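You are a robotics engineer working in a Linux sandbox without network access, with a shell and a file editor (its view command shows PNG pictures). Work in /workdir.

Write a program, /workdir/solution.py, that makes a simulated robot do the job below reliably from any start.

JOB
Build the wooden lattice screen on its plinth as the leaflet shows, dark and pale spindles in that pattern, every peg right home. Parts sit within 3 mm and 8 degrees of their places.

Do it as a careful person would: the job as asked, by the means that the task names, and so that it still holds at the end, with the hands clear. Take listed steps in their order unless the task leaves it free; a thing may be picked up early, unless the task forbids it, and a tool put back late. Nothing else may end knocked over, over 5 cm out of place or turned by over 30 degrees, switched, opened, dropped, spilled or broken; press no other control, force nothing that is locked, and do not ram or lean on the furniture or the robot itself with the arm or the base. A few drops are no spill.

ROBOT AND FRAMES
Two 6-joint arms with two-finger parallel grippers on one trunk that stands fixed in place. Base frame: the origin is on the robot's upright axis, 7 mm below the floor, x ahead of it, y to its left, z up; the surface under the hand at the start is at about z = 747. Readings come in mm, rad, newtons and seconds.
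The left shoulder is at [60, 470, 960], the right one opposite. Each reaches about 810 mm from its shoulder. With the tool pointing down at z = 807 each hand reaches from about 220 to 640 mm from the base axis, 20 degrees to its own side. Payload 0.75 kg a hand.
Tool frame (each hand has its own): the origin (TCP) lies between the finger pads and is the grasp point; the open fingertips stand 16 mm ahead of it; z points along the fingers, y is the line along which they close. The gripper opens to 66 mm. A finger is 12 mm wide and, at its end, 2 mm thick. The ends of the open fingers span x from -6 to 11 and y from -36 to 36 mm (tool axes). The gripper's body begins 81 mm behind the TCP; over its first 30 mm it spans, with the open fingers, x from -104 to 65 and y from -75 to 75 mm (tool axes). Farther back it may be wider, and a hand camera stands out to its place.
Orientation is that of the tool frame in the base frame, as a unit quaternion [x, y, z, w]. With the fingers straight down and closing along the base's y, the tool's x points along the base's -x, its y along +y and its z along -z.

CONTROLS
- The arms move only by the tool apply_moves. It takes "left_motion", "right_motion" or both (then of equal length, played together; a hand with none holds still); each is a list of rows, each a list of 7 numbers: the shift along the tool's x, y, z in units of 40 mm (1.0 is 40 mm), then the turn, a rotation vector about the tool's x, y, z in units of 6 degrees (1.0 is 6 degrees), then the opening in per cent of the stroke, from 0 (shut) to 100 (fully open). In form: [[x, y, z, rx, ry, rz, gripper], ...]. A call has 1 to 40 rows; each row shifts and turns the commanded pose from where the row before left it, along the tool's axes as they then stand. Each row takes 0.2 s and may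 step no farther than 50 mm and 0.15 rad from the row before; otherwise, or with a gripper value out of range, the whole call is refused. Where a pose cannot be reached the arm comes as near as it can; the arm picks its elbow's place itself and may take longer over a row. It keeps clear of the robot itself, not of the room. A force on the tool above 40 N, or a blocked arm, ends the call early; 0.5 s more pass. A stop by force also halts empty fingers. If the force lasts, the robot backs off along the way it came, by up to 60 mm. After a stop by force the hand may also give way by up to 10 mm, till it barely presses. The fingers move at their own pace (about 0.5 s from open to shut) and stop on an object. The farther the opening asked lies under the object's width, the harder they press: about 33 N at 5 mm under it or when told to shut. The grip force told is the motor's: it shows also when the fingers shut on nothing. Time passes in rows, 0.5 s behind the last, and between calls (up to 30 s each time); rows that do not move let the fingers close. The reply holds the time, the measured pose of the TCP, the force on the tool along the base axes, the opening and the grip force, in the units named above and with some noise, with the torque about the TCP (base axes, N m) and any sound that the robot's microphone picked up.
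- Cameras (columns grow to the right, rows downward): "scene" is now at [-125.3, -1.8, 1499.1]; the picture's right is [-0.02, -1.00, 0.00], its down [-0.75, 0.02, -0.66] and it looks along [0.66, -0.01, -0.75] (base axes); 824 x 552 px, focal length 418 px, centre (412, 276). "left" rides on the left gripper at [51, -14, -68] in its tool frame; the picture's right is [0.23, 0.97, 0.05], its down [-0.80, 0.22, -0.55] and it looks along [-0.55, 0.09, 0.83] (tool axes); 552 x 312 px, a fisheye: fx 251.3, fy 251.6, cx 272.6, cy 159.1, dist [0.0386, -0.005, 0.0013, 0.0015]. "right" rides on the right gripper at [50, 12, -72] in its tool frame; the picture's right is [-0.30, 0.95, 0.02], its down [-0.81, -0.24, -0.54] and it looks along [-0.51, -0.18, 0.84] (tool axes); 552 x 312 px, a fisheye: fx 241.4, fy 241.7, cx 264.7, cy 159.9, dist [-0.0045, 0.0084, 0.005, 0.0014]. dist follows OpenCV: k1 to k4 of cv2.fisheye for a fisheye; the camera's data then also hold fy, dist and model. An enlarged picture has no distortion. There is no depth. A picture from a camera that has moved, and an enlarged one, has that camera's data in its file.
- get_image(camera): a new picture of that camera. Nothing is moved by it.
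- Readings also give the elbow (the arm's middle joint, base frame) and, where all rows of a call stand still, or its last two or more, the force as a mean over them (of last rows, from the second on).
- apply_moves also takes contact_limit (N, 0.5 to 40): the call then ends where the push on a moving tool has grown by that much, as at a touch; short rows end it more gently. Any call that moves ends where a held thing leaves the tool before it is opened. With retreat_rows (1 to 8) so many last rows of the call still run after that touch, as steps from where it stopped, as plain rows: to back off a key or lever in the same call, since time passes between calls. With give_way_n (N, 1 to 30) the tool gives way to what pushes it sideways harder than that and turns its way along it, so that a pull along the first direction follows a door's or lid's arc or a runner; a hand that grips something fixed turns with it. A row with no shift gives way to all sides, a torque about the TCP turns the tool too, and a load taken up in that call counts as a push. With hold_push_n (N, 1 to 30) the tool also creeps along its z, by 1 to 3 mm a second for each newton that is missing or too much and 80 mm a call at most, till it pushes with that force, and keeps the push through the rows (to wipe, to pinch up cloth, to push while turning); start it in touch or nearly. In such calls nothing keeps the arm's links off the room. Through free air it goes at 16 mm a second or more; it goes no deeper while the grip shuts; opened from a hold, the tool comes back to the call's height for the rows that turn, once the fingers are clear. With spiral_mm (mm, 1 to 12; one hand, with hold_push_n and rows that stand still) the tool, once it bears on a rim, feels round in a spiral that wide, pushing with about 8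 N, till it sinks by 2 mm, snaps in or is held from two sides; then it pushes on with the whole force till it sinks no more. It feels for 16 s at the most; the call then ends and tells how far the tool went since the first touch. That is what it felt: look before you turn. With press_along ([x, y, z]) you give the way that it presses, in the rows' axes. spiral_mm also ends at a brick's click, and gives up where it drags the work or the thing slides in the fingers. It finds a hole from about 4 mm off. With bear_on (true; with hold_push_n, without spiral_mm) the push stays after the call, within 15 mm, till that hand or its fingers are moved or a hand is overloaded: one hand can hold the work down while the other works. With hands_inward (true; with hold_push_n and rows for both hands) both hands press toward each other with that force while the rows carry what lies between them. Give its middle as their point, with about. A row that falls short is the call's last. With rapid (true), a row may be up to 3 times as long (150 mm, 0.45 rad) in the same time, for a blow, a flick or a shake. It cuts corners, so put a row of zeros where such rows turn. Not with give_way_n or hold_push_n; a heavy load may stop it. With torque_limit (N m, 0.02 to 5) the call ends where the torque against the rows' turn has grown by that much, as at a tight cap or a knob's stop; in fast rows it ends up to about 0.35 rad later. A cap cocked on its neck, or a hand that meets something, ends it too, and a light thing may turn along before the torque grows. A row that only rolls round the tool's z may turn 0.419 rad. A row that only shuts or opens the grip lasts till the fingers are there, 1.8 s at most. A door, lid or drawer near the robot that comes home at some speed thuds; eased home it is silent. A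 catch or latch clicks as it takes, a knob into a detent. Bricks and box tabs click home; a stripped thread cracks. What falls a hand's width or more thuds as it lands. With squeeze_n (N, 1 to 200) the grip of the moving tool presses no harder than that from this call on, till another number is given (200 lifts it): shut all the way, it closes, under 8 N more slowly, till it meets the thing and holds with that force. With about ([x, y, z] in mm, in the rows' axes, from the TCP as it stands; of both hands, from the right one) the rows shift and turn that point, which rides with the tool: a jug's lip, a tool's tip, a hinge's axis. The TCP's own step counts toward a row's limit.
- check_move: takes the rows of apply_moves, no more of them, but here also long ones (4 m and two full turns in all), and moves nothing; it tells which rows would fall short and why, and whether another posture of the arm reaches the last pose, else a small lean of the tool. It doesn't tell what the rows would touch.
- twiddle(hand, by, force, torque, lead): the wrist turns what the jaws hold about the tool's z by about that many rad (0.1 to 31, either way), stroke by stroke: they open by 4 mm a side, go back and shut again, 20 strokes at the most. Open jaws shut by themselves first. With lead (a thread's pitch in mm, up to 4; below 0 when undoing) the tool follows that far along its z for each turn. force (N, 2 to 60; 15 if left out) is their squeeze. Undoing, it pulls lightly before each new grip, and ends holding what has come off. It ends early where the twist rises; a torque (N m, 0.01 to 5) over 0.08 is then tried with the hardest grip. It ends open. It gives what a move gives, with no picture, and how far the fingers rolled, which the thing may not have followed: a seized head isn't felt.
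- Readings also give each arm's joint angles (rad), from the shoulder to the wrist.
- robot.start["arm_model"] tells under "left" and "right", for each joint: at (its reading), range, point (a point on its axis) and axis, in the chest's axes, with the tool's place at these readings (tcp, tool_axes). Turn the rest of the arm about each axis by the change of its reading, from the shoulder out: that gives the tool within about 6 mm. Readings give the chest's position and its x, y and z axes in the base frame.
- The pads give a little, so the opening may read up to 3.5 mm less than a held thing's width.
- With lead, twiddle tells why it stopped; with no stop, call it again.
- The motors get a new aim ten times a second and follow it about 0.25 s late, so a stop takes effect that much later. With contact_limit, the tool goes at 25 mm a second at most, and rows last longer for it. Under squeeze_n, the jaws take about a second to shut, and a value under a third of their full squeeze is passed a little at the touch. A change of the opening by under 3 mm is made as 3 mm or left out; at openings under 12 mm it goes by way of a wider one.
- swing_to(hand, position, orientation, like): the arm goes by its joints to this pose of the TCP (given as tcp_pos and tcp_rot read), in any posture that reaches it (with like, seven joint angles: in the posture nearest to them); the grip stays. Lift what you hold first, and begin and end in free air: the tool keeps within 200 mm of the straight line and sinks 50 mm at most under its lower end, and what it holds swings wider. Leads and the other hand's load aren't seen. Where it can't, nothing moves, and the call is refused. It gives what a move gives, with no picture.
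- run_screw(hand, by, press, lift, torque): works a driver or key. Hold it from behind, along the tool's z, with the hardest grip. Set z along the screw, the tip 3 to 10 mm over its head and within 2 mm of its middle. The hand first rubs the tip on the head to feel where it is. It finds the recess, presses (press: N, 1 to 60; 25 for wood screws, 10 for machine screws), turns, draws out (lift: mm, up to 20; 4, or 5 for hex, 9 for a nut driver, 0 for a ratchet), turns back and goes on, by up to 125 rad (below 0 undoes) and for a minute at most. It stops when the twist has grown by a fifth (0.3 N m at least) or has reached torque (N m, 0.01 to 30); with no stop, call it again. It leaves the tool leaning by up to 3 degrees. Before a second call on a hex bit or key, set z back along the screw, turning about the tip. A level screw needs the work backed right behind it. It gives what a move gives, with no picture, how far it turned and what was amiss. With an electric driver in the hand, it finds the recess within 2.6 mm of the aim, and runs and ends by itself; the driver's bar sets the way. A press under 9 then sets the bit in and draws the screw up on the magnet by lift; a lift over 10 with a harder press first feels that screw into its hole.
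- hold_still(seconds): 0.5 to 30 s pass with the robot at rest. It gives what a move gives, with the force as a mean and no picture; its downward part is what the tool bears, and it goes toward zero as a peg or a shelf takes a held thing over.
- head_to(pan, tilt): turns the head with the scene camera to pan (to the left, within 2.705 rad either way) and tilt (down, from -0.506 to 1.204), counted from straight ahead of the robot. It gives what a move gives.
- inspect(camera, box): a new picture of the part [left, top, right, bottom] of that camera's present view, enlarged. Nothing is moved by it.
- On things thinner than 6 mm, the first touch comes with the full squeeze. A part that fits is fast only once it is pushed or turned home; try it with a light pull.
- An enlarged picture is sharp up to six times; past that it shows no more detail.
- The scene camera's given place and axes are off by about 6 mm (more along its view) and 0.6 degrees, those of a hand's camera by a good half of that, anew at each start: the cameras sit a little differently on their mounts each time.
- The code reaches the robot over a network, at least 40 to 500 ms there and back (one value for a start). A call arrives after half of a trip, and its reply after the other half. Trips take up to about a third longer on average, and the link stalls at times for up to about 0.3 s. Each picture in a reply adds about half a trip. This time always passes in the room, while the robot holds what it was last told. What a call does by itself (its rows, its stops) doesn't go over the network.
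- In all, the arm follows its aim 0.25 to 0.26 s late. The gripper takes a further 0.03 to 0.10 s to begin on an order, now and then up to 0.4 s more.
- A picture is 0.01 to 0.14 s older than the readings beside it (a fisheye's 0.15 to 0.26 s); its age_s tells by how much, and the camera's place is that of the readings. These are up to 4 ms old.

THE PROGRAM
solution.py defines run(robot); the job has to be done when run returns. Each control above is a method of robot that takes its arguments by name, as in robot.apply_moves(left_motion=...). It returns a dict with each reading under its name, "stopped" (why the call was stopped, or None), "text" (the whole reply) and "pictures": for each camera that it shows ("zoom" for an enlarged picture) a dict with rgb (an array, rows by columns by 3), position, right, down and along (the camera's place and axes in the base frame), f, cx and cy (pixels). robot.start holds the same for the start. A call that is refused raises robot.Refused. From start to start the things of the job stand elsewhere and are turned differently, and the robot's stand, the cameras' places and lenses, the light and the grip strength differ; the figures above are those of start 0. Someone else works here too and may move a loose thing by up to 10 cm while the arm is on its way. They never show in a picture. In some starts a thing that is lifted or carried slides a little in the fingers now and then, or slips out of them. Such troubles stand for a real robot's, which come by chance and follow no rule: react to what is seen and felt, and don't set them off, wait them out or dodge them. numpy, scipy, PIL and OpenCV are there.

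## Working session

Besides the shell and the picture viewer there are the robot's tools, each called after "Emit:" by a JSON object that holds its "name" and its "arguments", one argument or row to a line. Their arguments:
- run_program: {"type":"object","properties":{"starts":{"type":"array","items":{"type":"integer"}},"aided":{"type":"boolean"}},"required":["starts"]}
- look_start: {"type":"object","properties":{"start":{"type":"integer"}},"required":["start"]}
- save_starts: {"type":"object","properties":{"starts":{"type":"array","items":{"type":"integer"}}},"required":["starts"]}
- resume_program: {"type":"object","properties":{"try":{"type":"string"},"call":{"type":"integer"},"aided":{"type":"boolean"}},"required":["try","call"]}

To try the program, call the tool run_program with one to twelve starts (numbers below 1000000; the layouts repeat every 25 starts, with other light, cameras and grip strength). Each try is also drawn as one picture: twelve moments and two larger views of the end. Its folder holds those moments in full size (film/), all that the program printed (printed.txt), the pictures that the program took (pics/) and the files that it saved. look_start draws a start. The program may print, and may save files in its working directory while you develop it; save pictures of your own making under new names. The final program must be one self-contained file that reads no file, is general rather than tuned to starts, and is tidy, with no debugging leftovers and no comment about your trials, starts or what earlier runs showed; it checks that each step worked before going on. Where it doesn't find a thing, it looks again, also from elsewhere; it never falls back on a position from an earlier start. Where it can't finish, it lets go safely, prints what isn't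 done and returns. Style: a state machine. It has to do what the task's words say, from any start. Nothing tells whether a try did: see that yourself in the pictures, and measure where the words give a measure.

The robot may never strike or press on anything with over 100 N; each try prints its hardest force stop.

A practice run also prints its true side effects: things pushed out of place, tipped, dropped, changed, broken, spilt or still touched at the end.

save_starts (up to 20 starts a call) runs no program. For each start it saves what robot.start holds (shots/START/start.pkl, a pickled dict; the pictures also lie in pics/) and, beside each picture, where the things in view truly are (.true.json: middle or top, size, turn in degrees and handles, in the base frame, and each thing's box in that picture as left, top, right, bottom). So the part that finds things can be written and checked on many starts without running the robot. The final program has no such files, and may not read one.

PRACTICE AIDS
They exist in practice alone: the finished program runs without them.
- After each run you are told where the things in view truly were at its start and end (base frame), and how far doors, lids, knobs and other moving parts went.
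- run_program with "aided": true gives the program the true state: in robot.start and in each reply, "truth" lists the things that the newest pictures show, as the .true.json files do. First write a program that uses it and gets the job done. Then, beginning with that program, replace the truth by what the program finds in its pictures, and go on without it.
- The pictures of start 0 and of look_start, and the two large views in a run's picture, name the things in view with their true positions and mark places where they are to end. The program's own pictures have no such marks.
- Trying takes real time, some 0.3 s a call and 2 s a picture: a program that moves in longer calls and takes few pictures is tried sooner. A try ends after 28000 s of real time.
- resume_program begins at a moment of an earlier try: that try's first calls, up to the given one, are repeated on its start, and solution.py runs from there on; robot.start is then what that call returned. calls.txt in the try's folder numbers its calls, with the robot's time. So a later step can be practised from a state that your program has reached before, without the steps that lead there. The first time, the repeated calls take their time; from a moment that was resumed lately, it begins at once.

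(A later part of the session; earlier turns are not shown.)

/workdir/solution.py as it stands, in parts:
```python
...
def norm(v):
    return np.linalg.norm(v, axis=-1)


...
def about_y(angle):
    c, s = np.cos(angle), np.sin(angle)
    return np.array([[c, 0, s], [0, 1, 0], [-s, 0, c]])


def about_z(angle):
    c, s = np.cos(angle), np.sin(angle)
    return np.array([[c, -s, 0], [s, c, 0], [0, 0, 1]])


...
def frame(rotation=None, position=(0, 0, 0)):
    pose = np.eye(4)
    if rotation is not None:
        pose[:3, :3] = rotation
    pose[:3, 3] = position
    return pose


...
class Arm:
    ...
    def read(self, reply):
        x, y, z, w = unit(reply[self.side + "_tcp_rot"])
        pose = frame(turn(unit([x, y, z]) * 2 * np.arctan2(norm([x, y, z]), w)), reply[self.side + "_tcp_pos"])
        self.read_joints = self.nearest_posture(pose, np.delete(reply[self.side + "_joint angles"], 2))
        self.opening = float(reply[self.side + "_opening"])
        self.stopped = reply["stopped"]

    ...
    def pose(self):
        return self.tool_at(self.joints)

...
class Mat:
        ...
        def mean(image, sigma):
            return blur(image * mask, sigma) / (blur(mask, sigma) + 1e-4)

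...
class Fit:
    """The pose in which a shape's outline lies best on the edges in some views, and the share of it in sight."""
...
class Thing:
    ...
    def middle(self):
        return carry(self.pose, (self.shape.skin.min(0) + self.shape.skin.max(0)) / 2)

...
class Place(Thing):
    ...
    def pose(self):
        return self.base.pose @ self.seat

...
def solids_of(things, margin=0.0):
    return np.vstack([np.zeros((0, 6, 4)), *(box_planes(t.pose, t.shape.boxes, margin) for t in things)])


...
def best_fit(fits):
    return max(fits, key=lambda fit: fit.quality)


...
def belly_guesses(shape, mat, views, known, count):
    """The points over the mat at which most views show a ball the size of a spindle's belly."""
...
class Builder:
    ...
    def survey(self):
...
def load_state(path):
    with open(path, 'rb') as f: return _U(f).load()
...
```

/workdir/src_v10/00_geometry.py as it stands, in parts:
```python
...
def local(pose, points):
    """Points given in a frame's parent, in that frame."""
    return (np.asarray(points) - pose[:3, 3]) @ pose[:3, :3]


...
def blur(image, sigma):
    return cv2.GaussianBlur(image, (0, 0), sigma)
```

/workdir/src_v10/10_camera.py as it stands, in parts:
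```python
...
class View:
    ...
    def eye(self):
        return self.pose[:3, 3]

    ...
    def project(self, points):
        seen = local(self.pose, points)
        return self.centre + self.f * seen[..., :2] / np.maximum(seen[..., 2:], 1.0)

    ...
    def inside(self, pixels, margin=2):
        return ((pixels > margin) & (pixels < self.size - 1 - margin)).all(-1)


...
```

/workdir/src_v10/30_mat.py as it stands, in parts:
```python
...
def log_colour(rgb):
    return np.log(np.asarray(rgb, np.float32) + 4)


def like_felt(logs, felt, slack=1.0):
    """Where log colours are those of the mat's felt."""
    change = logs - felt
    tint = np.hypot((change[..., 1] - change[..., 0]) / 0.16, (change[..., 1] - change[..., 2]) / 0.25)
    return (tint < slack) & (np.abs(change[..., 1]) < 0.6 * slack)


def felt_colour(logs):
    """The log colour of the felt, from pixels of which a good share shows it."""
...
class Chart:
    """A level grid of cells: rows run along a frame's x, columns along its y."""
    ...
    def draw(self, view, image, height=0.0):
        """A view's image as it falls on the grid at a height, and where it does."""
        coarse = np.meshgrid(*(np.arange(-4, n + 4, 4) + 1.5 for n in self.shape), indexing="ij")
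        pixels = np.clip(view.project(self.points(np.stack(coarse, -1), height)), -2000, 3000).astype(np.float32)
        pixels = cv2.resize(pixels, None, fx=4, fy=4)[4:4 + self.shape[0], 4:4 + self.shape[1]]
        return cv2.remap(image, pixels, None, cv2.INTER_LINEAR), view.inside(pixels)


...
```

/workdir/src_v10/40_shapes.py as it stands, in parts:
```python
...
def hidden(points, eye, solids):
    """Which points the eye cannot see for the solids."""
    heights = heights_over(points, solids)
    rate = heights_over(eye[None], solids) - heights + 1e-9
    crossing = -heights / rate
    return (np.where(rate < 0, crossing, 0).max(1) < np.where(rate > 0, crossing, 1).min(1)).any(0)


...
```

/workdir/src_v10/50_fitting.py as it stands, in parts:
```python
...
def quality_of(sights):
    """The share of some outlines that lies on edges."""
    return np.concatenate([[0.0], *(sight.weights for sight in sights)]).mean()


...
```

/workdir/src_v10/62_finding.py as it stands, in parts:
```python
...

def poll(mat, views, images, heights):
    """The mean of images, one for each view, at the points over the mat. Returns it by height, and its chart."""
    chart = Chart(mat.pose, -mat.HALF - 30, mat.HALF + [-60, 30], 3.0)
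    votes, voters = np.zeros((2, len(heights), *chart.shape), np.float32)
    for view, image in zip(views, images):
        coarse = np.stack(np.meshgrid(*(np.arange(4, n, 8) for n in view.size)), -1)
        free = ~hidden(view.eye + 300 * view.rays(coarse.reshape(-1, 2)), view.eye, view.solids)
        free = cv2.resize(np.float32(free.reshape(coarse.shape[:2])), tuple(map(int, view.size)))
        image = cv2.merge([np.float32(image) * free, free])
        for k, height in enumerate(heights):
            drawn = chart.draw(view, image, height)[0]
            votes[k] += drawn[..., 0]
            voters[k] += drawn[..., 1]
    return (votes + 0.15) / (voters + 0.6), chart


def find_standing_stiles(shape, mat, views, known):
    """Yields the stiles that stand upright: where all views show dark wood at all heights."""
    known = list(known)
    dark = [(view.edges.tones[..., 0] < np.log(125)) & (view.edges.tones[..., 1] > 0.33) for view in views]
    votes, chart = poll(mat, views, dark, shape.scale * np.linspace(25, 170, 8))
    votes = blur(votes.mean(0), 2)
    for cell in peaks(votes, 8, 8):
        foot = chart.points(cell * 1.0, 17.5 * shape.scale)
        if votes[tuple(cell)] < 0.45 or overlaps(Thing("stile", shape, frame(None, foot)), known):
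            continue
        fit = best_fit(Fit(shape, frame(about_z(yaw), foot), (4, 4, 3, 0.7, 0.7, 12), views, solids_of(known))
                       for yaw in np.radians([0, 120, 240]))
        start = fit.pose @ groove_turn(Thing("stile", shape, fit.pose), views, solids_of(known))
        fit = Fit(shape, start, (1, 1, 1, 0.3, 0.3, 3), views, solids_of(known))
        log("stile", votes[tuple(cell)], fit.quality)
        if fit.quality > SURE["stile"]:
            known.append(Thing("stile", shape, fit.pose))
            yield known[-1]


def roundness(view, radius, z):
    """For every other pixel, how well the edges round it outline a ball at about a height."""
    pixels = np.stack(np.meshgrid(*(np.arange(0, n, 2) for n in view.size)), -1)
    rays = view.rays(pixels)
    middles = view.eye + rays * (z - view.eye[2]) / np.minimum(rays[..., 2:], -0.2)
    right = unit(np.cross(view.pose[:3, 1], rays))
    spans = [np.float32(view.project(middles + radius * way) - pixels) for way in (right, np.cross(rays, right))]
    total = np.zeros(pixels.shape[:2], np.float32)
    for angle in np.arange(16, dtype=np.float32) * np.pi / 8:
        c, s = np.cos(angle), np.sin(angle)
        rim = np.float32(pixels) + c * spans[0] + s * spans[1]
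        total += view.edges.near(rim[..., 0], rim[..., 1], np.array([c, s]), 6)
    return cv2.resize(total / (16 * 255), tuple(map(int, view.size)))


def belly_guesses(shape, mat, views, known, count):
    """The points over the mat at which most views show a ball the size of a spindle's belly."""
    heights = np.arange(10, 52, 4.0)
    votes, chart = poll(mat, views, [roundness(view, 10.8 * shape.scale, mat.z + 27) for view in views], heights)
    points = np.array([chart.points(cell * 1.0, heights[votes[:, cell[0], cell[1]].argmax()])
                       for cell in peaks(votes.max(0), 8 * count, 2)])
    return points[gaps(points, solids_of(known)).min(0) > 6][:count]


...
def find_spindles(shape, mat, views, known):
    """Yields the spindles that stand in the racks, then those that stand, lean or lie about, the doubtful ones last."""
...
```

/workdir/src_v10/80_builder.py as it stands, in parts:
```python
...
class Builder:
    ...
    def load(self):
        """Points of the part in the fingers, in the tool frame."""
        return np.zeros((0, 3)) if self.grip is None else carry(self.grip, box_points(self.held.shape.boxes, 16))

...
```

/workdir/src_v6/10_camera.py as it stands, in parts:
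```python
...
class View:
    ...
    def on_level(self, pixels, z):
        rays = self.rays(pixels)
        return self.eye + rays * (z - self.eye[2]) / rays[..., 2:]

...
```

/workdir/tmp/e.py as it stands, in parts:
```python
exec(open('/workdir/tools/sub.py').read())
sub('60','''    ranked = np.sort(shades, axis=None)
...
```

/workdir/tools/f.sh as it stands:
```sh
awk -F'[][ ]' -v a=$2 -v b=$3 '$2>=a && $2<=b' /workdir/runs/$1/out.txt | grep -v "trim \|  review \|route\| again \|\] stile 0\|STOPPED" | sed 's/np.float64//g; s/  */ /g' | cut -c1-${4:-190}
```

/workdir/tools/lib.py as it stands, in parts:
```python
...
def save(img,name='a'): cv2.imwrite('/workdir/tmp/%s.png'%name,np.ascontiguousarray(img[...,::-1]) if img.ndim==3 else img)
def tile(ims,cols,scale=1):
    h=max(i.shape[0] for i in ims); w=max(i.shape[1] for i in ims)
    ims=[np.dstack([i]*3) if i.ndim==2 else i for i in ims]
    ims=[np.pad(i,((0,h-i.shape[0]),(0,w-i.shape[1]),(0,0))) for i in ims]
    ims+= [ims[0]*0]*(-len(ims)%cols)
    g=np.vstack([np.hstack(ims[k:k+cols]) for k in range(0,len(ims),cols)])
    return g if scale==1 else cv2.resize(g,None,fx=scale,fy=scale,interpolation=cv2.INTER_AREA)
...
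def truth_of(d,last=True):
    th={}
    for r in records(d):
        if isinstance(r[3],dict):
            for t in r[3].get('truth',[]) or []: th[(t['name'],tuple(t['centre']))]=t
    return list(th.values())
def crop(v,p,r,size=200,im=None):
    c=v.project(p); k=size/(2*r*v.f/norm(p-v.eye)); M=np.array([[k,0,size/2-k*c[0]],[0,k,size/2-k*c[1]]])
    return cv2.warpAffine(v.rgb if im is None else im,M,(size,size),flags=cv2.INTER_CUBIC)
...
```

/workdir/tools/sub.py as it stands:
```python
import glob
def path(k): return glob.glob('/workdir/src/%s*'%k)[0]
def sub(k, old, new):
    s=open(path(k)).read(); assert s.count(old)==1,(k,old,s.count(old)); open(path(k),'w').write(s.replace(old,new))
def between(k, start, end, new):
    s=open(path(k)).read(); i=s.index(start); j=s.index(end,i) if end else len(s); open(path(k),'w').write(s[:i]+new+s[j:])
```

Emit:
{"name": "run_program", "arguments": {
  "starts": [73],
  "aided": true
}}

```text
start 73: the program ran to its end; ended at 574 s after 284 calls; force stops 0; side effects: none; picture: runs/038_start73/film.png
truly, at the start (base frame, mm): screen plinth middle [458.0, 39.0, 760.0], turned -63.0 degrees; grooved stile middle [308.0, 306.0, 853.0], turned -166.0 degrees; grooved stile middle [451.0, -302.0, 853.0], turned -85.0 degrees; dark spindle middle [465.0, -213.0, 777.0], turned 54.0 degrees; pale spindle middle [502.0, 342.0, 785.0], turned 101.0 degrees; pale spindle middle [443.0, 331.0, 785.0], turned 101.0 degrees; dark spindle middle [544.0, -331.0, 777.0], turned 85.0 degrees; turned bar middle [327.0, 18.0, 758.0], turned 110.0 degrees; pale spindle middle [451.0, -380.0, 777.0], turned -147.0 degrees; dark spindle middle [338.0, 280.0, 777.0], turned 42.0 degrees; dark spindle middle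 [589.0, -290.0, 785.0], turned 95.0 degrees; pale spindle middle [552.0, 319.0, 777.0], turned 130.0 degrees; turned bar middle [373.0, 6.0, 758.0], turned 105.0 degrees; dark spindle middle [576.0, -190.0, 777.0], turned 157.0 degrees; pale spindle middle [429.0, 406.0, 782.0], turned -150.0 degrees; pale spindle middle [474.0, -298.0, 775.0], turned 6.0 degrees
truly, at the end (base frame, mm): screen plinth middle [458.0, 39.0, 760.0], turned -63.0 degrees; grooved stile middle [308.0, 306.0, 853.0], turned -166.0 degrees; grooved stile middle [451.0, -302.0, 853.0], turned -85.0 degrees; dark spindle middle [465.0, -213.0, 777.0], turned 54.0 degrees; pale spindle middle [502.0, 342.0, 785.0], turned 101.0 degrees; pale spindle middle [443.0, 331.0, 785.0], turned 101.0 degrees; dark spindle middle [544.0, -331.0, 777.0], turned 85.0 degrees; turned bar middle [327.0, 18.0, 758.0], turned 110.0 degrees; pale spindle middle [451.0, -380.0, 777.0], turned -147.0 degrees; dark spindle middle [338.0, 280.0, 777.0], turned 42.0 degrees; dark spindle middle [589.0, -290.0, 785.0], turned 95.0 degrees; pale spindle middle [552.0, 319.0, 777.0], turned 130.0 degrees; turned bar middle [373.0, 6.0, 758.0], turned 105.0 degrees; dark spindle middle [576.0, -190.0, 777.0], turned 157.0 degrees; pale spindle middle [429.0, 406.0, 782.0], turned -150.0 degrees; pale spindle middle [474.0, -298.0, 775.0], turned 6.0 degrees
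```

```bash
cd /workdir && cp final_v10.py solution.py && grep -n "missing\|EXC" runs/038_start73/out.txt; cat > tools/u2.py <<'E'
exec(open('/workdir/tools/lib.py').read())
def log(*a): pass
b0,mosaic=load_state('runs/038_start73/survey.pkl'); b,S=load_state('runs/038_start73/searches.pkl'); B=b.bench
for t in B.loose: print(t,t.middle.round(),round(getattr(t,'quality',0),2),t.pose[:3,2].round(1))
st=[t for t in B.loose if t.kind=='stile' and t.middle[1]<0][0]
p=np.array([474,-298,775.])+st.middle-[451,-302,853]
sh=B.shapes['spindle']; known=[t for t in B.loose+B.built if not(t.kind=='spindle' and norm(t.middle-p)<10)]
ims=[]
for k,V in enumerate([b0.views]+S):
    views=mosaic+V; G=belly_guesses(sh,B.mat,views,known,100); d=norm(G-p); i=d.argmin()
    fs=[Fit(sh,frame(about_z(a)@about_y(np.pi/2),p),(1.5,1.5,1.5,6,6,0),views,solids_of(known)) for a in np.radians([80,96,110])]; f=best_fit(fs)
    print(k,'rank',i,'dist %.1f'%d[i],'fit %.2f'%f.quality,(f.pose[:3,3]-p).round(1),[(len(s.weights),round(float(s.weights.mean()),2)) for s in f.sights])
    ims+=[crop(s.view,p,45,200) for s in f.sights][:8]+[np.zeros((200,200,3),np.uint8)]*(8-len(f.sights))
save(tile(ims,8))
E
python3 tools/u2.py
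```

```text
41:[92 133s] missing {}
rack [ 549. -265.  758.] 0.79 [-0.  0.  1.]
rack [399. 351. 757.] 0.68 [-0. -0.  1.]
stile [ 453. -300.  852.] 0 [-0.  0.  1.]
stile [307. 306. 853.] 0 [-0.  0.  1.]
rail [410. 269. 758.] 0.81 [ 0. -0.  1.]
crest [ 507. -145.  774.] 0.74 [ 0. -0.  1.]
bar [327.  19. 759.] 0.8 [-0. -0.  1.]
bar [373.   7. 759.] 0.8 [-0. -0.  1.]
dark spindle [ 591. -288.  785.] 0.68 [-0.  0.  1.]
pale spindle [501. 343. 785.] 0.58 [0. 0. 1.]
pale spindle [442. 332. 785.] 0.59 [0. 0. 1.]
pale spindle [551. 321. 777.] 0.67 [0. 0. 1.]
dark spindle [ 577. -189.  778.] 0.65 [-0.  0.  1.]
pale spindle [ 454. -379.  778.] 0.62 [ 0. -0.  1.]
dark spindle [ 466. -212.  778.] 0.63 [-0.  0.  1.]
dark spindle [ 546. -330.  778.] 0.63 [-0.  0.  1.]
pale spindle [428. 407. 782.] 0.61 [-0. -0.  1.]
dark spindle [418. 293. 759.] 0.55 [-1.  -0.1 -0. ]
dark spindle [338. 281. 777.] 0.58 [-0. -0.  1.]
pale spindle [530. 311. 800.] 0.52 [-0. -0.  1.]
0 rank 53 dist 157.0 fit 0.65 [-0.8  0.3  1.3] [(109, 0.72), (109, 0.69), (86, 0.75), (205, 0.6), (180, 0.61), (175, 0.64)]
1 rank 72 dist 157.0 fit 0.64 [-0.8  0.2  1.3] [(109, 0.72), (109, 0.69), (85, 0.72), (203, 0.6), (180, 0.6), (183, 0.6)]
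2 rank 3 dist 85.5 fit 0.63 [-0.9  0.5  1.3] [(109, 0.72), (109, 0.7), (140, 0.46), (106, 0.68), (205, 0.64), (153, 0.64)]
3 rank 31 dist 141.2 fit 0.64 [-0.8  0.3  1.3] [(109, 0.72), (109, 0.69), (101, 0.57), (184, 0.6), (182, 0.66), (139, 0.62)]
4 rank 24 dist 4.5 fit 0.63 [-0.7  0.2  1.3] [(109, 0.72), (109, 0.69), (119, 0.49), (129, 0.68), (178, 0.61), (190, 0.6), (193, 0.66)]
5 rank 83 dist 122.6 fit 0.60 [-0.9  0.5  1.3] [(109, 0.72), (109, 0.71), (134, 0.44), (115, 0.56), (167, 0.63), (129, 0.6)]
6 rank 49 dist 43.4 fit 0.63 [-1.3  0.7  1.8] [(109, 0.72), (109, 0.7), (152, 0.53)]
```

View /workdir/tmp/a.png

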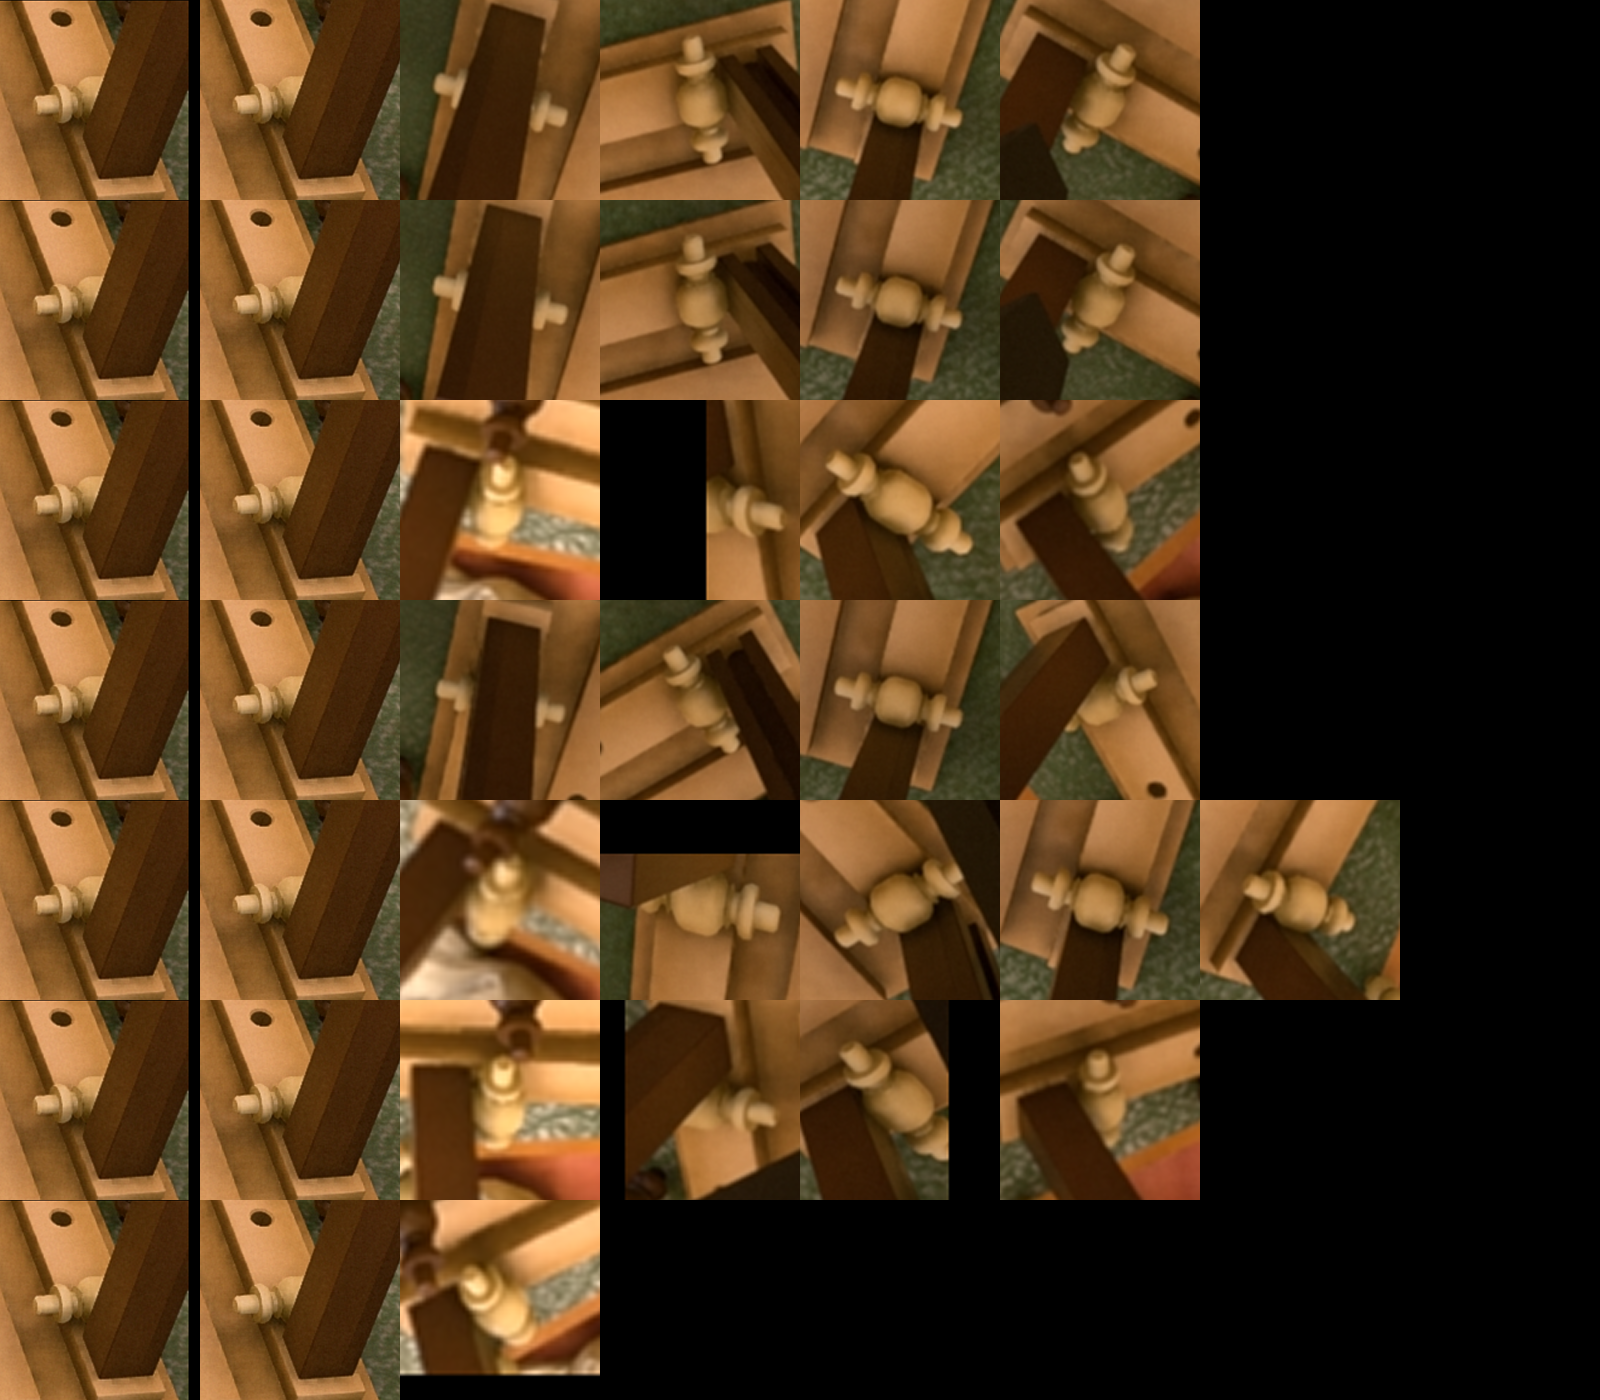

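```bash
cd /workdir && grep -n -A14 "^def hidden" src/*.py | cut -d- -f3- | head -20; python3 - <<'E'
exec(open('/workdir/tools/sub.py').read())
between('62','def poll(','def find_standing_stiles','''def on_level(view, pixels, z):
    """The points at about a height that some pixels show."""
    rays = view.rays(pixels)
    return view.eye + rays * (z - view.eye[2]) / np.minimum(rays[..., 2:], -0.2)


def poll(mat, views, images, heights, known=()):
    """The mean of images, one for each view, at the points over the mat. Returns it by height, and its chart.

    A view has no say where the robot or a known thing is in its way.
    """
    chart = Chart(mat.pose, -mat.HALF - 30, mat.HALF + [-60, 30], 3.0)
    votes, voters = np.zeros((2, len(heights), *chart.shape), np.float32)
    for view, image in zip(views, images):
        coarse = np.stack(np.meshgrid(*(np.arange(4, n, 8) for n in view.size)), -1)
        free = ~hidden(view.eye + 300 * view.rays(coarse.reshape(-1, 2)), view.eye, view.solids)
        free &= ~hidden(on_level(view, coarse.reshape(-1, 2), mat.z + heights.mean()), view.eye, solids_of(known))
        free = cv2.resize(np.float32(free.reshape(coarse.shape[:2])), tuple(map(int, view.size)))
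        image = cv2.merge([np.float32(image) * free, free])
        for k, height in enumerate(heights):
            drawn = chart.draw(view, image, height)[0]
            votes[k] += drawn[..., 0]
            voters[k] += drawn[..., 1]
    return (votes + 0.15) / (voters + 0.6), chart


''')
sub('62','''    rays = view.rays(pixels)
    middles = view.eye + rays * (z - view.eye[2]) / np.minimum(rays[..., 2:], -0.2)
''','''    rays, middles = view.rays(pixels), on_level(view, pixels, z)
''')
sub('62','''    votes, chart = poll(mat, views, [roundness(view, 10.8 * shape.scale, mat.z + 27) for view in views], heights)
''','''    images = [roundness(view, 10.8 * shape.scale, mat.z + 27) for view in views]
    votes, chart = poll(mat, views, images, heights, known)
''')
E
time python3 tools/u2.py | tail -7 | cut -c1-40
```

```text
src/40_shapes.py:44:def hidden(points, eye, solids):
    """Which points the eye cannot see for the solids."""
    heights = heights_over(points, solids)
    rate = heights_over(eye[None], solids) - heights + 1e-9
    crossing = -heights / rate
    return (np.where(rate < 0, crossing, 0).max(1) < np.where(rate > 0, crossing, 1).min(1)).any(0)


def gaps(points, solids):
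    """About how far each point lies outside each solid."""
    return heights_over(points, solids).max(1)


def box_points(boxes, spacing):
    """Points spread over the faces of boxes."""
0 rank 3 dist 4.8 fit 0.65 [-0.8  0.3  1
1 rank 1 dist 4.8 fit 0.64 [-0.8  0.2  1
2 rank 30 dist 8.4 fit 0.63 [-0.9  0.5  
3 rank 25 dist 8.4 fit 0.64 [-0.8  0.3  
4 rank 12 dist 4.5 fit 0.63 [-0.7  0.2  
5 rank 29 dist 41.9 fit 0.60 [-0.9  0.5 
6 rank 48 dist 43.4 fit 0.63 [-1.3  0.7 
real	0m12.616s
user	0m19.549s
sys	0m0.947s
```

```bash
cd /workdir && cat > tools/u3.py <<'E'
exec(open('/workdir/tools/lib.py').read())
def log(*a): pass
cv2.setNumThreads(1)
_bf=best_fit; FITS=[]
def best_fit(f): r=_bf(f); FITS.append(r); return r
for st in sys.argv[2:]:
    if st=='73':
        d='038_start73'; b0,mosaic=load_state('runs/%s/survey.pkl'%d); b=load_state('runs/%s/searches.pkl'%d)[0]
    else:
        d=[os.path.basename(x) for x in glob.glob('runs/016_start'+st)+glob.glob('runs/024_start'+st)][0]
        b0,mosaic=load_state('ds/V%s.pkl'%st); b=load_state('ds/L%s.pkl'%st)
    B=b.bench; F=B.built+B.loose; T=truth_of(d); known=[t for t in F if t.kind!='spindle']
    A=np.array([t.middle for t in F if t.kind in('plinth','stile')]); C=np.array([min((t['centre'] for t in T),key=lambda c:norm(a-c)) for a in A])
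    M=cv2.estimateAffinePartial2D(np.float32(C[:,:2]),np.float32(A[:,:2]),method=cv2.LMEDS)[0]
    P=np.array([np.r_[M@np.r_[t['centre'][:2],1],t['centre'][2]+(A-C)[:,2].mean()] for t in T if 'spindle' in t['name']])
    FITS.clear(); t0=time.time(); found=list(find_spindles(B.shapes['spindle'],B.mat,mosaic+b0.views,known))
    rows=[(st,f.quality,quality_of([s for s in f.sights if s.view in b0.views]),quality_of([s for s in f.sights if s.view in mosaic]),norm(P-f.pose[:3,3]).min(),*f.pose[:3,3]) for f in FITS]
    pickle.dump(rows,open('tmp/u3_%s_%s.pkl'%(sys.argv[1],st),'wb'))
    print(st,'truth',len(P),'found',len(found),'missed',[p.round() for p in P if min(norm(f.middle-p) for f in found[:12])>4],'extra',[(k,f.middle.round(),round(f.quality,2)) for k,f in enumerate(found) if norm(P-f.middle).min()>4],'%.0fs'%(time.time()-t0),flush=True)
E
export OMP_NUM_THREADS=1 OPENBLAS_NUM_THREADS=1; (python3 tools/u3.py new 73 $(seq 0 11) > tmp/u3a.txt 2>&1 & python3 tools/u3.py new $(seq 12 23) > tmp/u3b.txt 2>&1; wait); cat tmp/u3a.txt tmp/u3b.txt | grep -v "Warning\|return\|ret =" | sed 's/array//g; s/np.float64//g'
```

```text
73 truth 11 found 13 missed [] extra [(11, ([418., 293., 759.]), (0.55)), (12, ([530., 311., 800.]), (0.52))] 27s
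0 truth 11 found 12 missed [] extra [(4, ([483., 383., 790.]), (0.68))] 17s
1 truth 11 found 12 missed [] extra [(3, ([666., 347., 770.]), (0.65))] 25s
2 truth 11 found 11 missed [([567., 181., 783.])] extra [(0, ([476., 181., 787.]), (0.67))] 21s
3 truth 11 found 12 missed [] extra [(3, ([591., 278., 771.]), (0.69))] 27s
4 truth 11 found 11 missed [([ 376., -258.,  766.])] extra [(4, ([541., 403., 766.]), (0.69))] 26s
5 truth 11 found 12 missed [] extra [(0, ([448., 368., 792.]), (0.71))] 26s
6 truth 11 found 12 missed [] extra [(9, ([392., 367., 778.]), (0.66))] 25s
7 truth 11 found 12 missed [] extra [(10, ([535., 415., 759.]), (0.63))] 27s
8 truth 11 found 12 missed [] extra [(4, ([508., 439., 774.]), (0.73))] 23s
9 truth 11 found 12 missed [] extra [(7, ([554., 288., 779.]), (0.64))] 12s
10 truth 12 found 12 missed [] extra [] 20s
11 truth 11 found 12 missed [] extra [(3, ([534., 440., 775.]), (0.69))] 18s
12 truth 11 found 12 missed [] extra [(4, ([603., 170., 785.]), (0.65))] 15s
13 truth 11 found 12 missed [] extra [(8, ([535., 215., 762.]), (0.68))] 23s
14 truth 11 found 12 missed [] extra [(11, ([650., 363., 783.]), (0.61))] 26s
15 truth 11 found 12 missed [] extra [(4, ([501., 350., 782.]), (0.66))] 22s
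16 truth 11 found 12 missed [] extra [(3, ([443., 294., 794.]), (0.69))] 23s
17 truth 11 found 12 missed [] extra [(7, ([577., 518., 770.]), (0.69))] 24s
18 truth 11 found 12 missed [] extra [(0, ([396., 469., 779.]), (0.69))] 23s
19 truth 11 found 12 missed [] extra [(7, ([469., 284., 777.]), (0.61))] 25s
20 truth 11 found 12 missed [] extra [(4, ([602., 163., 782.]), (0.62))] 27s
21 truth 11 found 10 missed [([ 435., -423.,  776.]), ([ 491., -415.,  776.])] extra [(9, ([538., 414., 759.]), (0.67))] 24s
22 truth 11 found 12 missed [] extra [(10, ([391., 277., 783.]), (0.62))] 20s
23 truth 11 found 13 missed [] extra [(11, ([418., 293., 758.]), (0.56)), (12, ([216.,  90., 764.]), (0.55))] 17s
```

```bash
cd /workdir && cat > tools/u4.py <<'E'
exec(open('/workdir/tools/lib.py').read())
def log(*a): pass
R=[r for f in glob.glob('tmp/u3_new_*.pkl') for r in pickle.load(open(f,'rb'))]
print('true, lowest hand quality'); 
for r in sorted([r for r in R if r[4]<4],key=lambda r:r[2])[:12]: print(r[0],np.round(r[1:],2))
print('others, quality .47...6')
for r in sorted([r for r in R if r[4]>=4 and .47<r[1]<.6],key=lambda r:-r[1])[:16]: print(r[0],np.round(r[1:],2))
ims=[]
for st,p in (('2',(567,181,783)),('4',(376,-258,766)),('21',(435,-423,776)),('21',(491,-415,776)),('23',(216,90,764))):
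    b0,mosaic=load_state('ds/V%s.pkl'%st); B=load_state('ds/L%s.pkl'%st).bench; p=np.array(p,float); views=mosaic+b0.views
    known=[t for t in B.loose+B.built if t.kind!='spindle']
    G=belly_guesses(B.shapes['spindle'],B.mat,views,known,400); d=norm(G-p); print(st,'rank',d.argmin(),(G[d.argmin()]-p).round(1),[np.round(r[1:5],2) for r in R if r[0]==st and norm(np.array(r[5:])-p)<12])
    row=[crop(v,p,45,200) for v in views if v.inside(v.project(p),10)][:8]; ims+=row+[row[0]*0]*(8-len(row))
save(tile(ims,8))
E
python3 tools/u4.py
```

```text
true, lowest hand quality
4 [   0.49    0.44    0.69    1.08  375.49 -257.    765.87]
0 [   0.53    0.47    0.7     0.52  388.53 -275.92  785.17]
4 [   0.53    0.47    0.72    1.63  440.29 -220.01  766.33]
4 [   0.54    0.49    0.76    1.63  407.56 -388.07  766.3 ]
7 [   0.54    0.5     0.72    1.52  385.51 -250.23  759.37]
73 [  0.58   0.5    0.66   0.71 337.79 280.9  777.32]
23 [  0.55   0.51   0.66   0.56 338.01 281.06 776.54]
1 [   0.56    0.51    0.73    1.43  303.21 -380.77  770.12]
14 [  0.56   0.52   0.73   0.92 480.37 349.8  783.04]
11 [   0.55    0.52    0.64    0.54  545.06 -243.14  772.07]
12 [   0.56    0.52    0.73    1.28  503.1  -520.46  789.58]
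20 [   0.58    0.52    0.73    1.55  332.25 -592.99  782.07]
others, quality .47...6
23 [  0.56   0.52   0.65  54.04 417.63 292.89 758.49]
23 [  0.55   0.     0.55 227.22 216.16  89.99 764.23]
73 [  0.55   0.5    0.61  54.12 417.56 292.86 758.92]
73 [  0.52   0.37   0.74  33.37 529.93 310.94 800.2 ]
8 [  0.5    0.55   0.45 357.04 784.2   -0.37 795.83]
8 [  0.5    0.5    0.51 324.65 700.31  95.55 785.88]
73 [  0.5    0.49   0.51 224.49 623.9  109.99 797.01]
15 [  0.5    0.75   0.47 243.03 301.22  43.46 805.84]
9 [  0.5    0.51   0.47 290.19 635.63 -82.75 802.05]
73 [  0.49   0.46   0.52 235.33 669.87 119.36 799.47]
73 [  0.49   0.5    0.48 207.81 632.42 131.28 798.07]
22 [   0.48    0.49    0.48  168.41  318.21 -125.91  776.27]
3 [  0.48   0.46   0.52 233.41 699.42 -78.85 796.81]
6 [   0.48    0.43    0.54  135.96  690.95 -101.33  793.62]
11 [  0.47   0.43   0.51 176.68 693.38 181.39 770.16]
2 rank 11 [ -2.1  -1.  -11.4] [array([ 0.41,  0.42,  0.35, 10.32])]
4 rank 9 [-1.4  0.3 -0.8] [array([0.49, 0.44, 0.69, 1.08])]
21 rank 382 [ 35.4  20.9 -13.1] []
21 rank 85 [12.3 16.8 14.9] []
23 rank 78 [ 5.3  1.  -1.6] [array([  0.55,   0.  ,   0.55, 227.22])]
```

View /workdir/tmp/a.png

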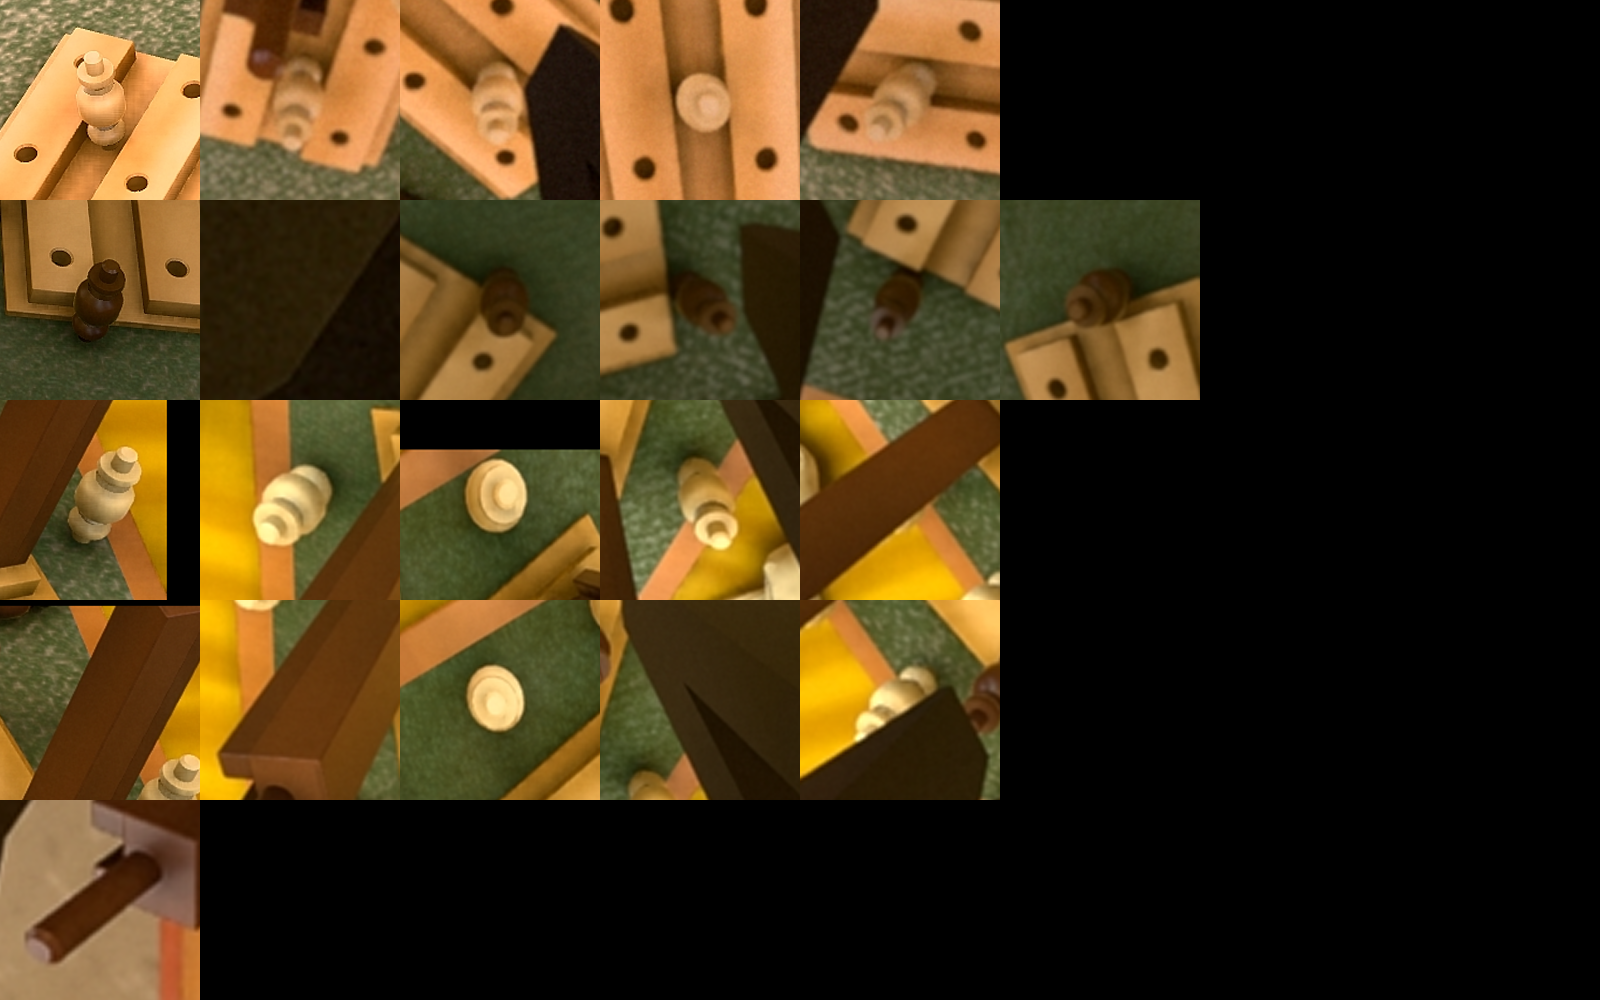

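```bash
cd /workdir && cat > tools/u5.py <<'E'
exec(open('/workdir/tools/lib.py').read())
def log(*a): pass
for st,p in (('21',(435,-423,776)),('21',(491,-415,776)),('2',(567,181,783))):
    b0,mosaic=load_state('ds/V%s.pkl'%st); B=load_state('ds/L%s.pkl'%st).bench; p=np.array(p,float); views=mosaic+b0.views
    print(st,local(B.mat.pose,p),B.mat.HALF,B.mat.z)
    for v in views:
        if v.inside(v.project(p),2):
            r=roundness(v,10.8*B.shapes['spindle'].scale,B.mat.z+27); u,w=v.project(p).astype(int); print('  ',v in mosaic,r[w,u].round(2),r[max(w-6,0):w+7,max(u-6,0):u+7].max().round(2),r.mean().round(2),hidden(p[None],v.eye,v.solids))
m=[]
for st in range(24):
    B=load_state('ds/L%s.pkl'%st).bench; L=np.array([local(B.mat.pose,t.middle) for t in B.loose if t.kind=='spindle']); print(st,L.min(0).round()[:2],L.max(0).round()[:2],local(B.mat.pose,B.plinth.middle).round()[:2],end=' | ')
E
python3 tools/u5.py; awk '/^def find_mat/,/^class Mat/' src/30_mat.py
```

```text
21 [-119.94 -479.98   27.13] [270 430] 748.8711276481641
   True 0.32 0.36 0.16 [False]
   False 0.34 0.36 0.15 [False]
   False 0.51 0.54 0.15 [False]
   False 0.23 0.29 0.15 [False]
   False 0.12 0.14 0.14 [False]
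21 [ -63.75 -473.43   27.13] [270 430] 748.8711276481641
   True 0.19 0.19 0.16 [False]
   False 0.11 0.14 0.15 [False]
   False 0.57 0.58 0.15 [False]
   False 0.12 0.16 0.15 [ True]
   False 0.24 0.25 0.14 [ True]
2 [ 14.   303.13  33.37] [270 430] 749.6290084637651
   True 0.29 0.29 0.15 [False]
   False 0.25 0.28 0.14 [False]
   False 0.33 0.33 0.14 [False]
   False 0.41 0.49 0.14 [False]
   False 0.25 0.27 0.13 [False]
0 [-235. -397.] [  2. 402.] [-64.  -0.] | 1 [-198. -403.] [ 83. 403.] [-33.  12.] | 2 [-261. -424.] [-61. 382.] [-54. -17.] | 3 [-244. -420.] [ -4. 416.] [-41. -17.] | 4 [-259. -422.] [ 23. 395.] [-33. -11.] | 5 [-203. -416.] [ 48. 403.] [-36.   5.] | 6 [-245. -423.] [ -2. 394.] [-39.   9.] | 7 [-255. -401.] [ 37. 439.] [-56.   0.] | 8 [-249. -414.] [ 66. 403.] [-34.  -6.] | 9 [-208. -430.] [ 61. 407.] [ -4. -28.] | 10 [-226. -404.] [ 64. 405.] [-38.  -1.] | 11 [-194. -402.] [ 18. 429.] [-44.   7.] | 12 [-243. -397.] [ 24. 392.] [-71.  -5.] | 13 [-113. -417.] [ 59. 373.] [-53.  13.] | 14 [-204. -385.] [ 33. 428.] [-49.  19.] | 15 [-185. -377.] [ 49. 443.] [-55.   7.] | 16 [-255. -375.] [ 47. 396.] [ 6. -7.] | 17 [-230. -356.] [ 37. 446.] [-25.  22.] | 18 [-226. -421.] [ -0. 428.] [-44.   7.] | 19 [-239. -353.] [ -4. 377.] [-67. -17.] | 20 [-204. -421.] [ 24. 403.] [-37.  -6.] | 21 [-188. -461.] [ 52. 354.] [-51. -68.] | 22 [-229. -417.] [ 36. 396.] [-25.  22.] | 23 [-180. -410.] [ 77. 361.] [-78.  -3.] | def find_mat(view, z):
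    """The pose of the green mat: x away from the robot, y to the left."""
    chart = Chart(frame(position=(0, 0, z)), (100, -900), (1100, 900), 3.0)
    logs = blur(log_colour(chart.draw(view, view.rgb)[0]), 1)
    felt = felt_colour(logs[70:190, 210:390].reshape(-1, 3))
    if felt is None:
        return None
    mask = cv2.morphologyEx(like_felt(logs, felt).astype(np.uint8), cv2.MORPH_OPEN, np.ones((3, 3)))
    count, labels, stats, _ = cv2.connectedComponentsWithStats(cv2.dilate(mask, np.ones((13, 13))))
    if count < 2:
        return None
    cells = np.argwhere((labels == 1 + np.argmax(stats[1:, cv2.CC_STAT_AREA])) & (mask > 0))
    middle, size, angle = cv2.minAreaRect(cells.astype(np.float32))
    if not (650 < max(size) * chart.cell < 1000 and 380 < min(size) * chart.cell < 650):
        return None
    return frame(about_z(np.radians((angle + 45) % 90 - 45)), chart.points(middle))


class Mat:
```

```bash
cd /workdir && cat > tools/u6.py <<'E'
exec(open('/workdir/tools/lib.py').read())
import json
def log(*a): pass
class O:
    solids=np.zeros((0,6,4))
def overview(d):
    f=[f for f in sorted(glob.glob(d+'/pics/*_scene.png')) if not os.path.basename(f).startswith('000')][0]
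    j=json.load(open(f[:-3]+'json')); j['rgb']=np.ascontiguousarray(cv2.imread(f)[...,::-1]); return j
if __name__=='__main__':
    print({k:v for k,v in overview('runs/024_start21').items() if k!='rgb'})
    B=load_state('ds/L21.pkl').bench; view=B.head.whole; z=B.mat.z
    chart = Chart(frame(position=(0, 0, z)), (100, -900), (1100, 900), 3.0)
    im=chart.draw(view, view.rgb)[0]; logs = blur(log_colour(im), 1)
    felt = felt_colour(logs[70:190, 210:390].reshape(-1, 3))
    mask = cv2.morphologyEx(like_felt(logs, felt).astype(np.uint8), cv2.MORPH_OPEN, np.ones((3, 3)))
    save(tile([im,mask*255],2,1.3))
E
python3 tools/u6.py; sed -n '/^def felt_colour/,/^def find_mat/p' src/30_mat.py; sed -n '/^class View/,/def project/p' src/10_camera.py; grep -n "HALF\b" src/*.py; sed -n '/def mosaic/,/def /p' src/75_bench.py
```

```text
{'position': [-123.4, -0.1, 1501.9], 'right': [-0.0012, -1.0, 0.0], 'down': [-0.7321, 0.0009, -0.6812], 'along': [0.6812, -0.0008, -0.7321], 'f': 317.4, 'cx': 412.0, 'cy': 276.0, 'age_s': 0.097}
def felt_colour(logs):
    """The log colour of the felt, from pixels of which a good share shows it."""
    logs = logs[(logs[:, 1] > np.log(40)) & (logs[:, 1] < np.log(235))]
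    if len(logs) < 200:
        return None
    green = logs[:, 1] - logs[:, 0] + 0.3 * np.minimum(logs[:, 1] - logs[:, 2], 0.5)
    return np.median(logs[green >= np.percentile(green, 75)], 0)


class Chart:
    """A level grid of cells: rows run along a frame's x, columns along its y."""

    def __init__(self, pose, low, high, cell):
        self.pose, self.low, self.cell = pose, np.array(low, float), cell
        self.shape = tuple(int(v) for v in (np.array(high) - low) / cell)

    def points(self, cells, height=0.0):
        flat = self.low + np.asarray(cells) * self.cell
        return carry(self.pose, np.concatenate([flat, np.full_like(flat[..., :1], height)], -1))

    def cells(self, points):
        return (local(self.pose, points)[..., :2] - self.low) / self.cell

    def draw(self, view, image, height=0.0):
        """A view's image as it falls on the grid at a height, and where it does."""
        coarse = np.meshgrid(*(np.arange(-4, n + 4, 4) + 1.5 for n in self.shape), indexing="ij")
        pixels = np.clip(view.project(self.points(np.stack(coarse, -1), height)), -2000, 3000).astype(np.float32)
        pixels = cv2.resize(pixels, None, fx=4, fy=4)[4:4 + self.shape[0], 4:4 + self.shape[1]]
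        return cv2.remap(image, pixels, None, cv2.INTER_LINEAR), view.inside(pixels)


def find_mat(view, z):
class View:
    """A pinhole picture, and the pose of the camera that took it."""

    def __init__(self, picture, owner):
        self.rgb = np.ascontiguousarray(picture["rgb"])
        self.f = float(picture["f"])
        self.centre = np.array([picture["cx"], picture["cy"]]) - 0.5
        self.size = np.array(self.rgb.shape[1::-1])
        self.owner = owner
        self.read_pose = camera_pose(picture)
        self.pose = owner.true_camera(self.read_pose)
        self.blinds = carry_planes(inverse(self.pose), owner.blinds)

    @property
    def eye(self):
        return self.pose[:3, 3]

    def edges(self):
        return Edges(self.rgb)

    @property
    def solids(self):
        """The parts of the robot that stand in the camera's way."""
        return carry_planes(self.pose, self.blinds)

    def project(self, points):
src/30_mat.py:66:    HALF = np.array([270, 430])
src/30_mat.py:71:        self.chart = Chart(pose, -self.HALF - 60, self.HALF + 60, 1.0)
src/62_finding.py:102:        self.chart = Chart(mat.pose, -mat.HALF - 100, mat.HALF + [-20, 100], 3.0)
src/62_finding.py:104:        fine = Chart(mat.pose, self.chart.low, mat.HALF + [-17, 103], 1.5)
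src/62_finding.py:266:    chart = Chart(mat.pose, -mat.HALF - 30, mat.HALF + [-60, 30], 3.0)
src/70_planning.py:231:        room *= (np.abs(spines[..., :2]) < mat.HALF - 20).all((1, 2)) & (points[..., 0].min(1) > 240)
    def mosaic(self, pose):
        return [self.head.look(carry(pose, [u, v, 0]), 140) for v in (375, 125, -125, -375) for u in (-200, 70)]

    def views_round(self, arm, point, registered=True):
```

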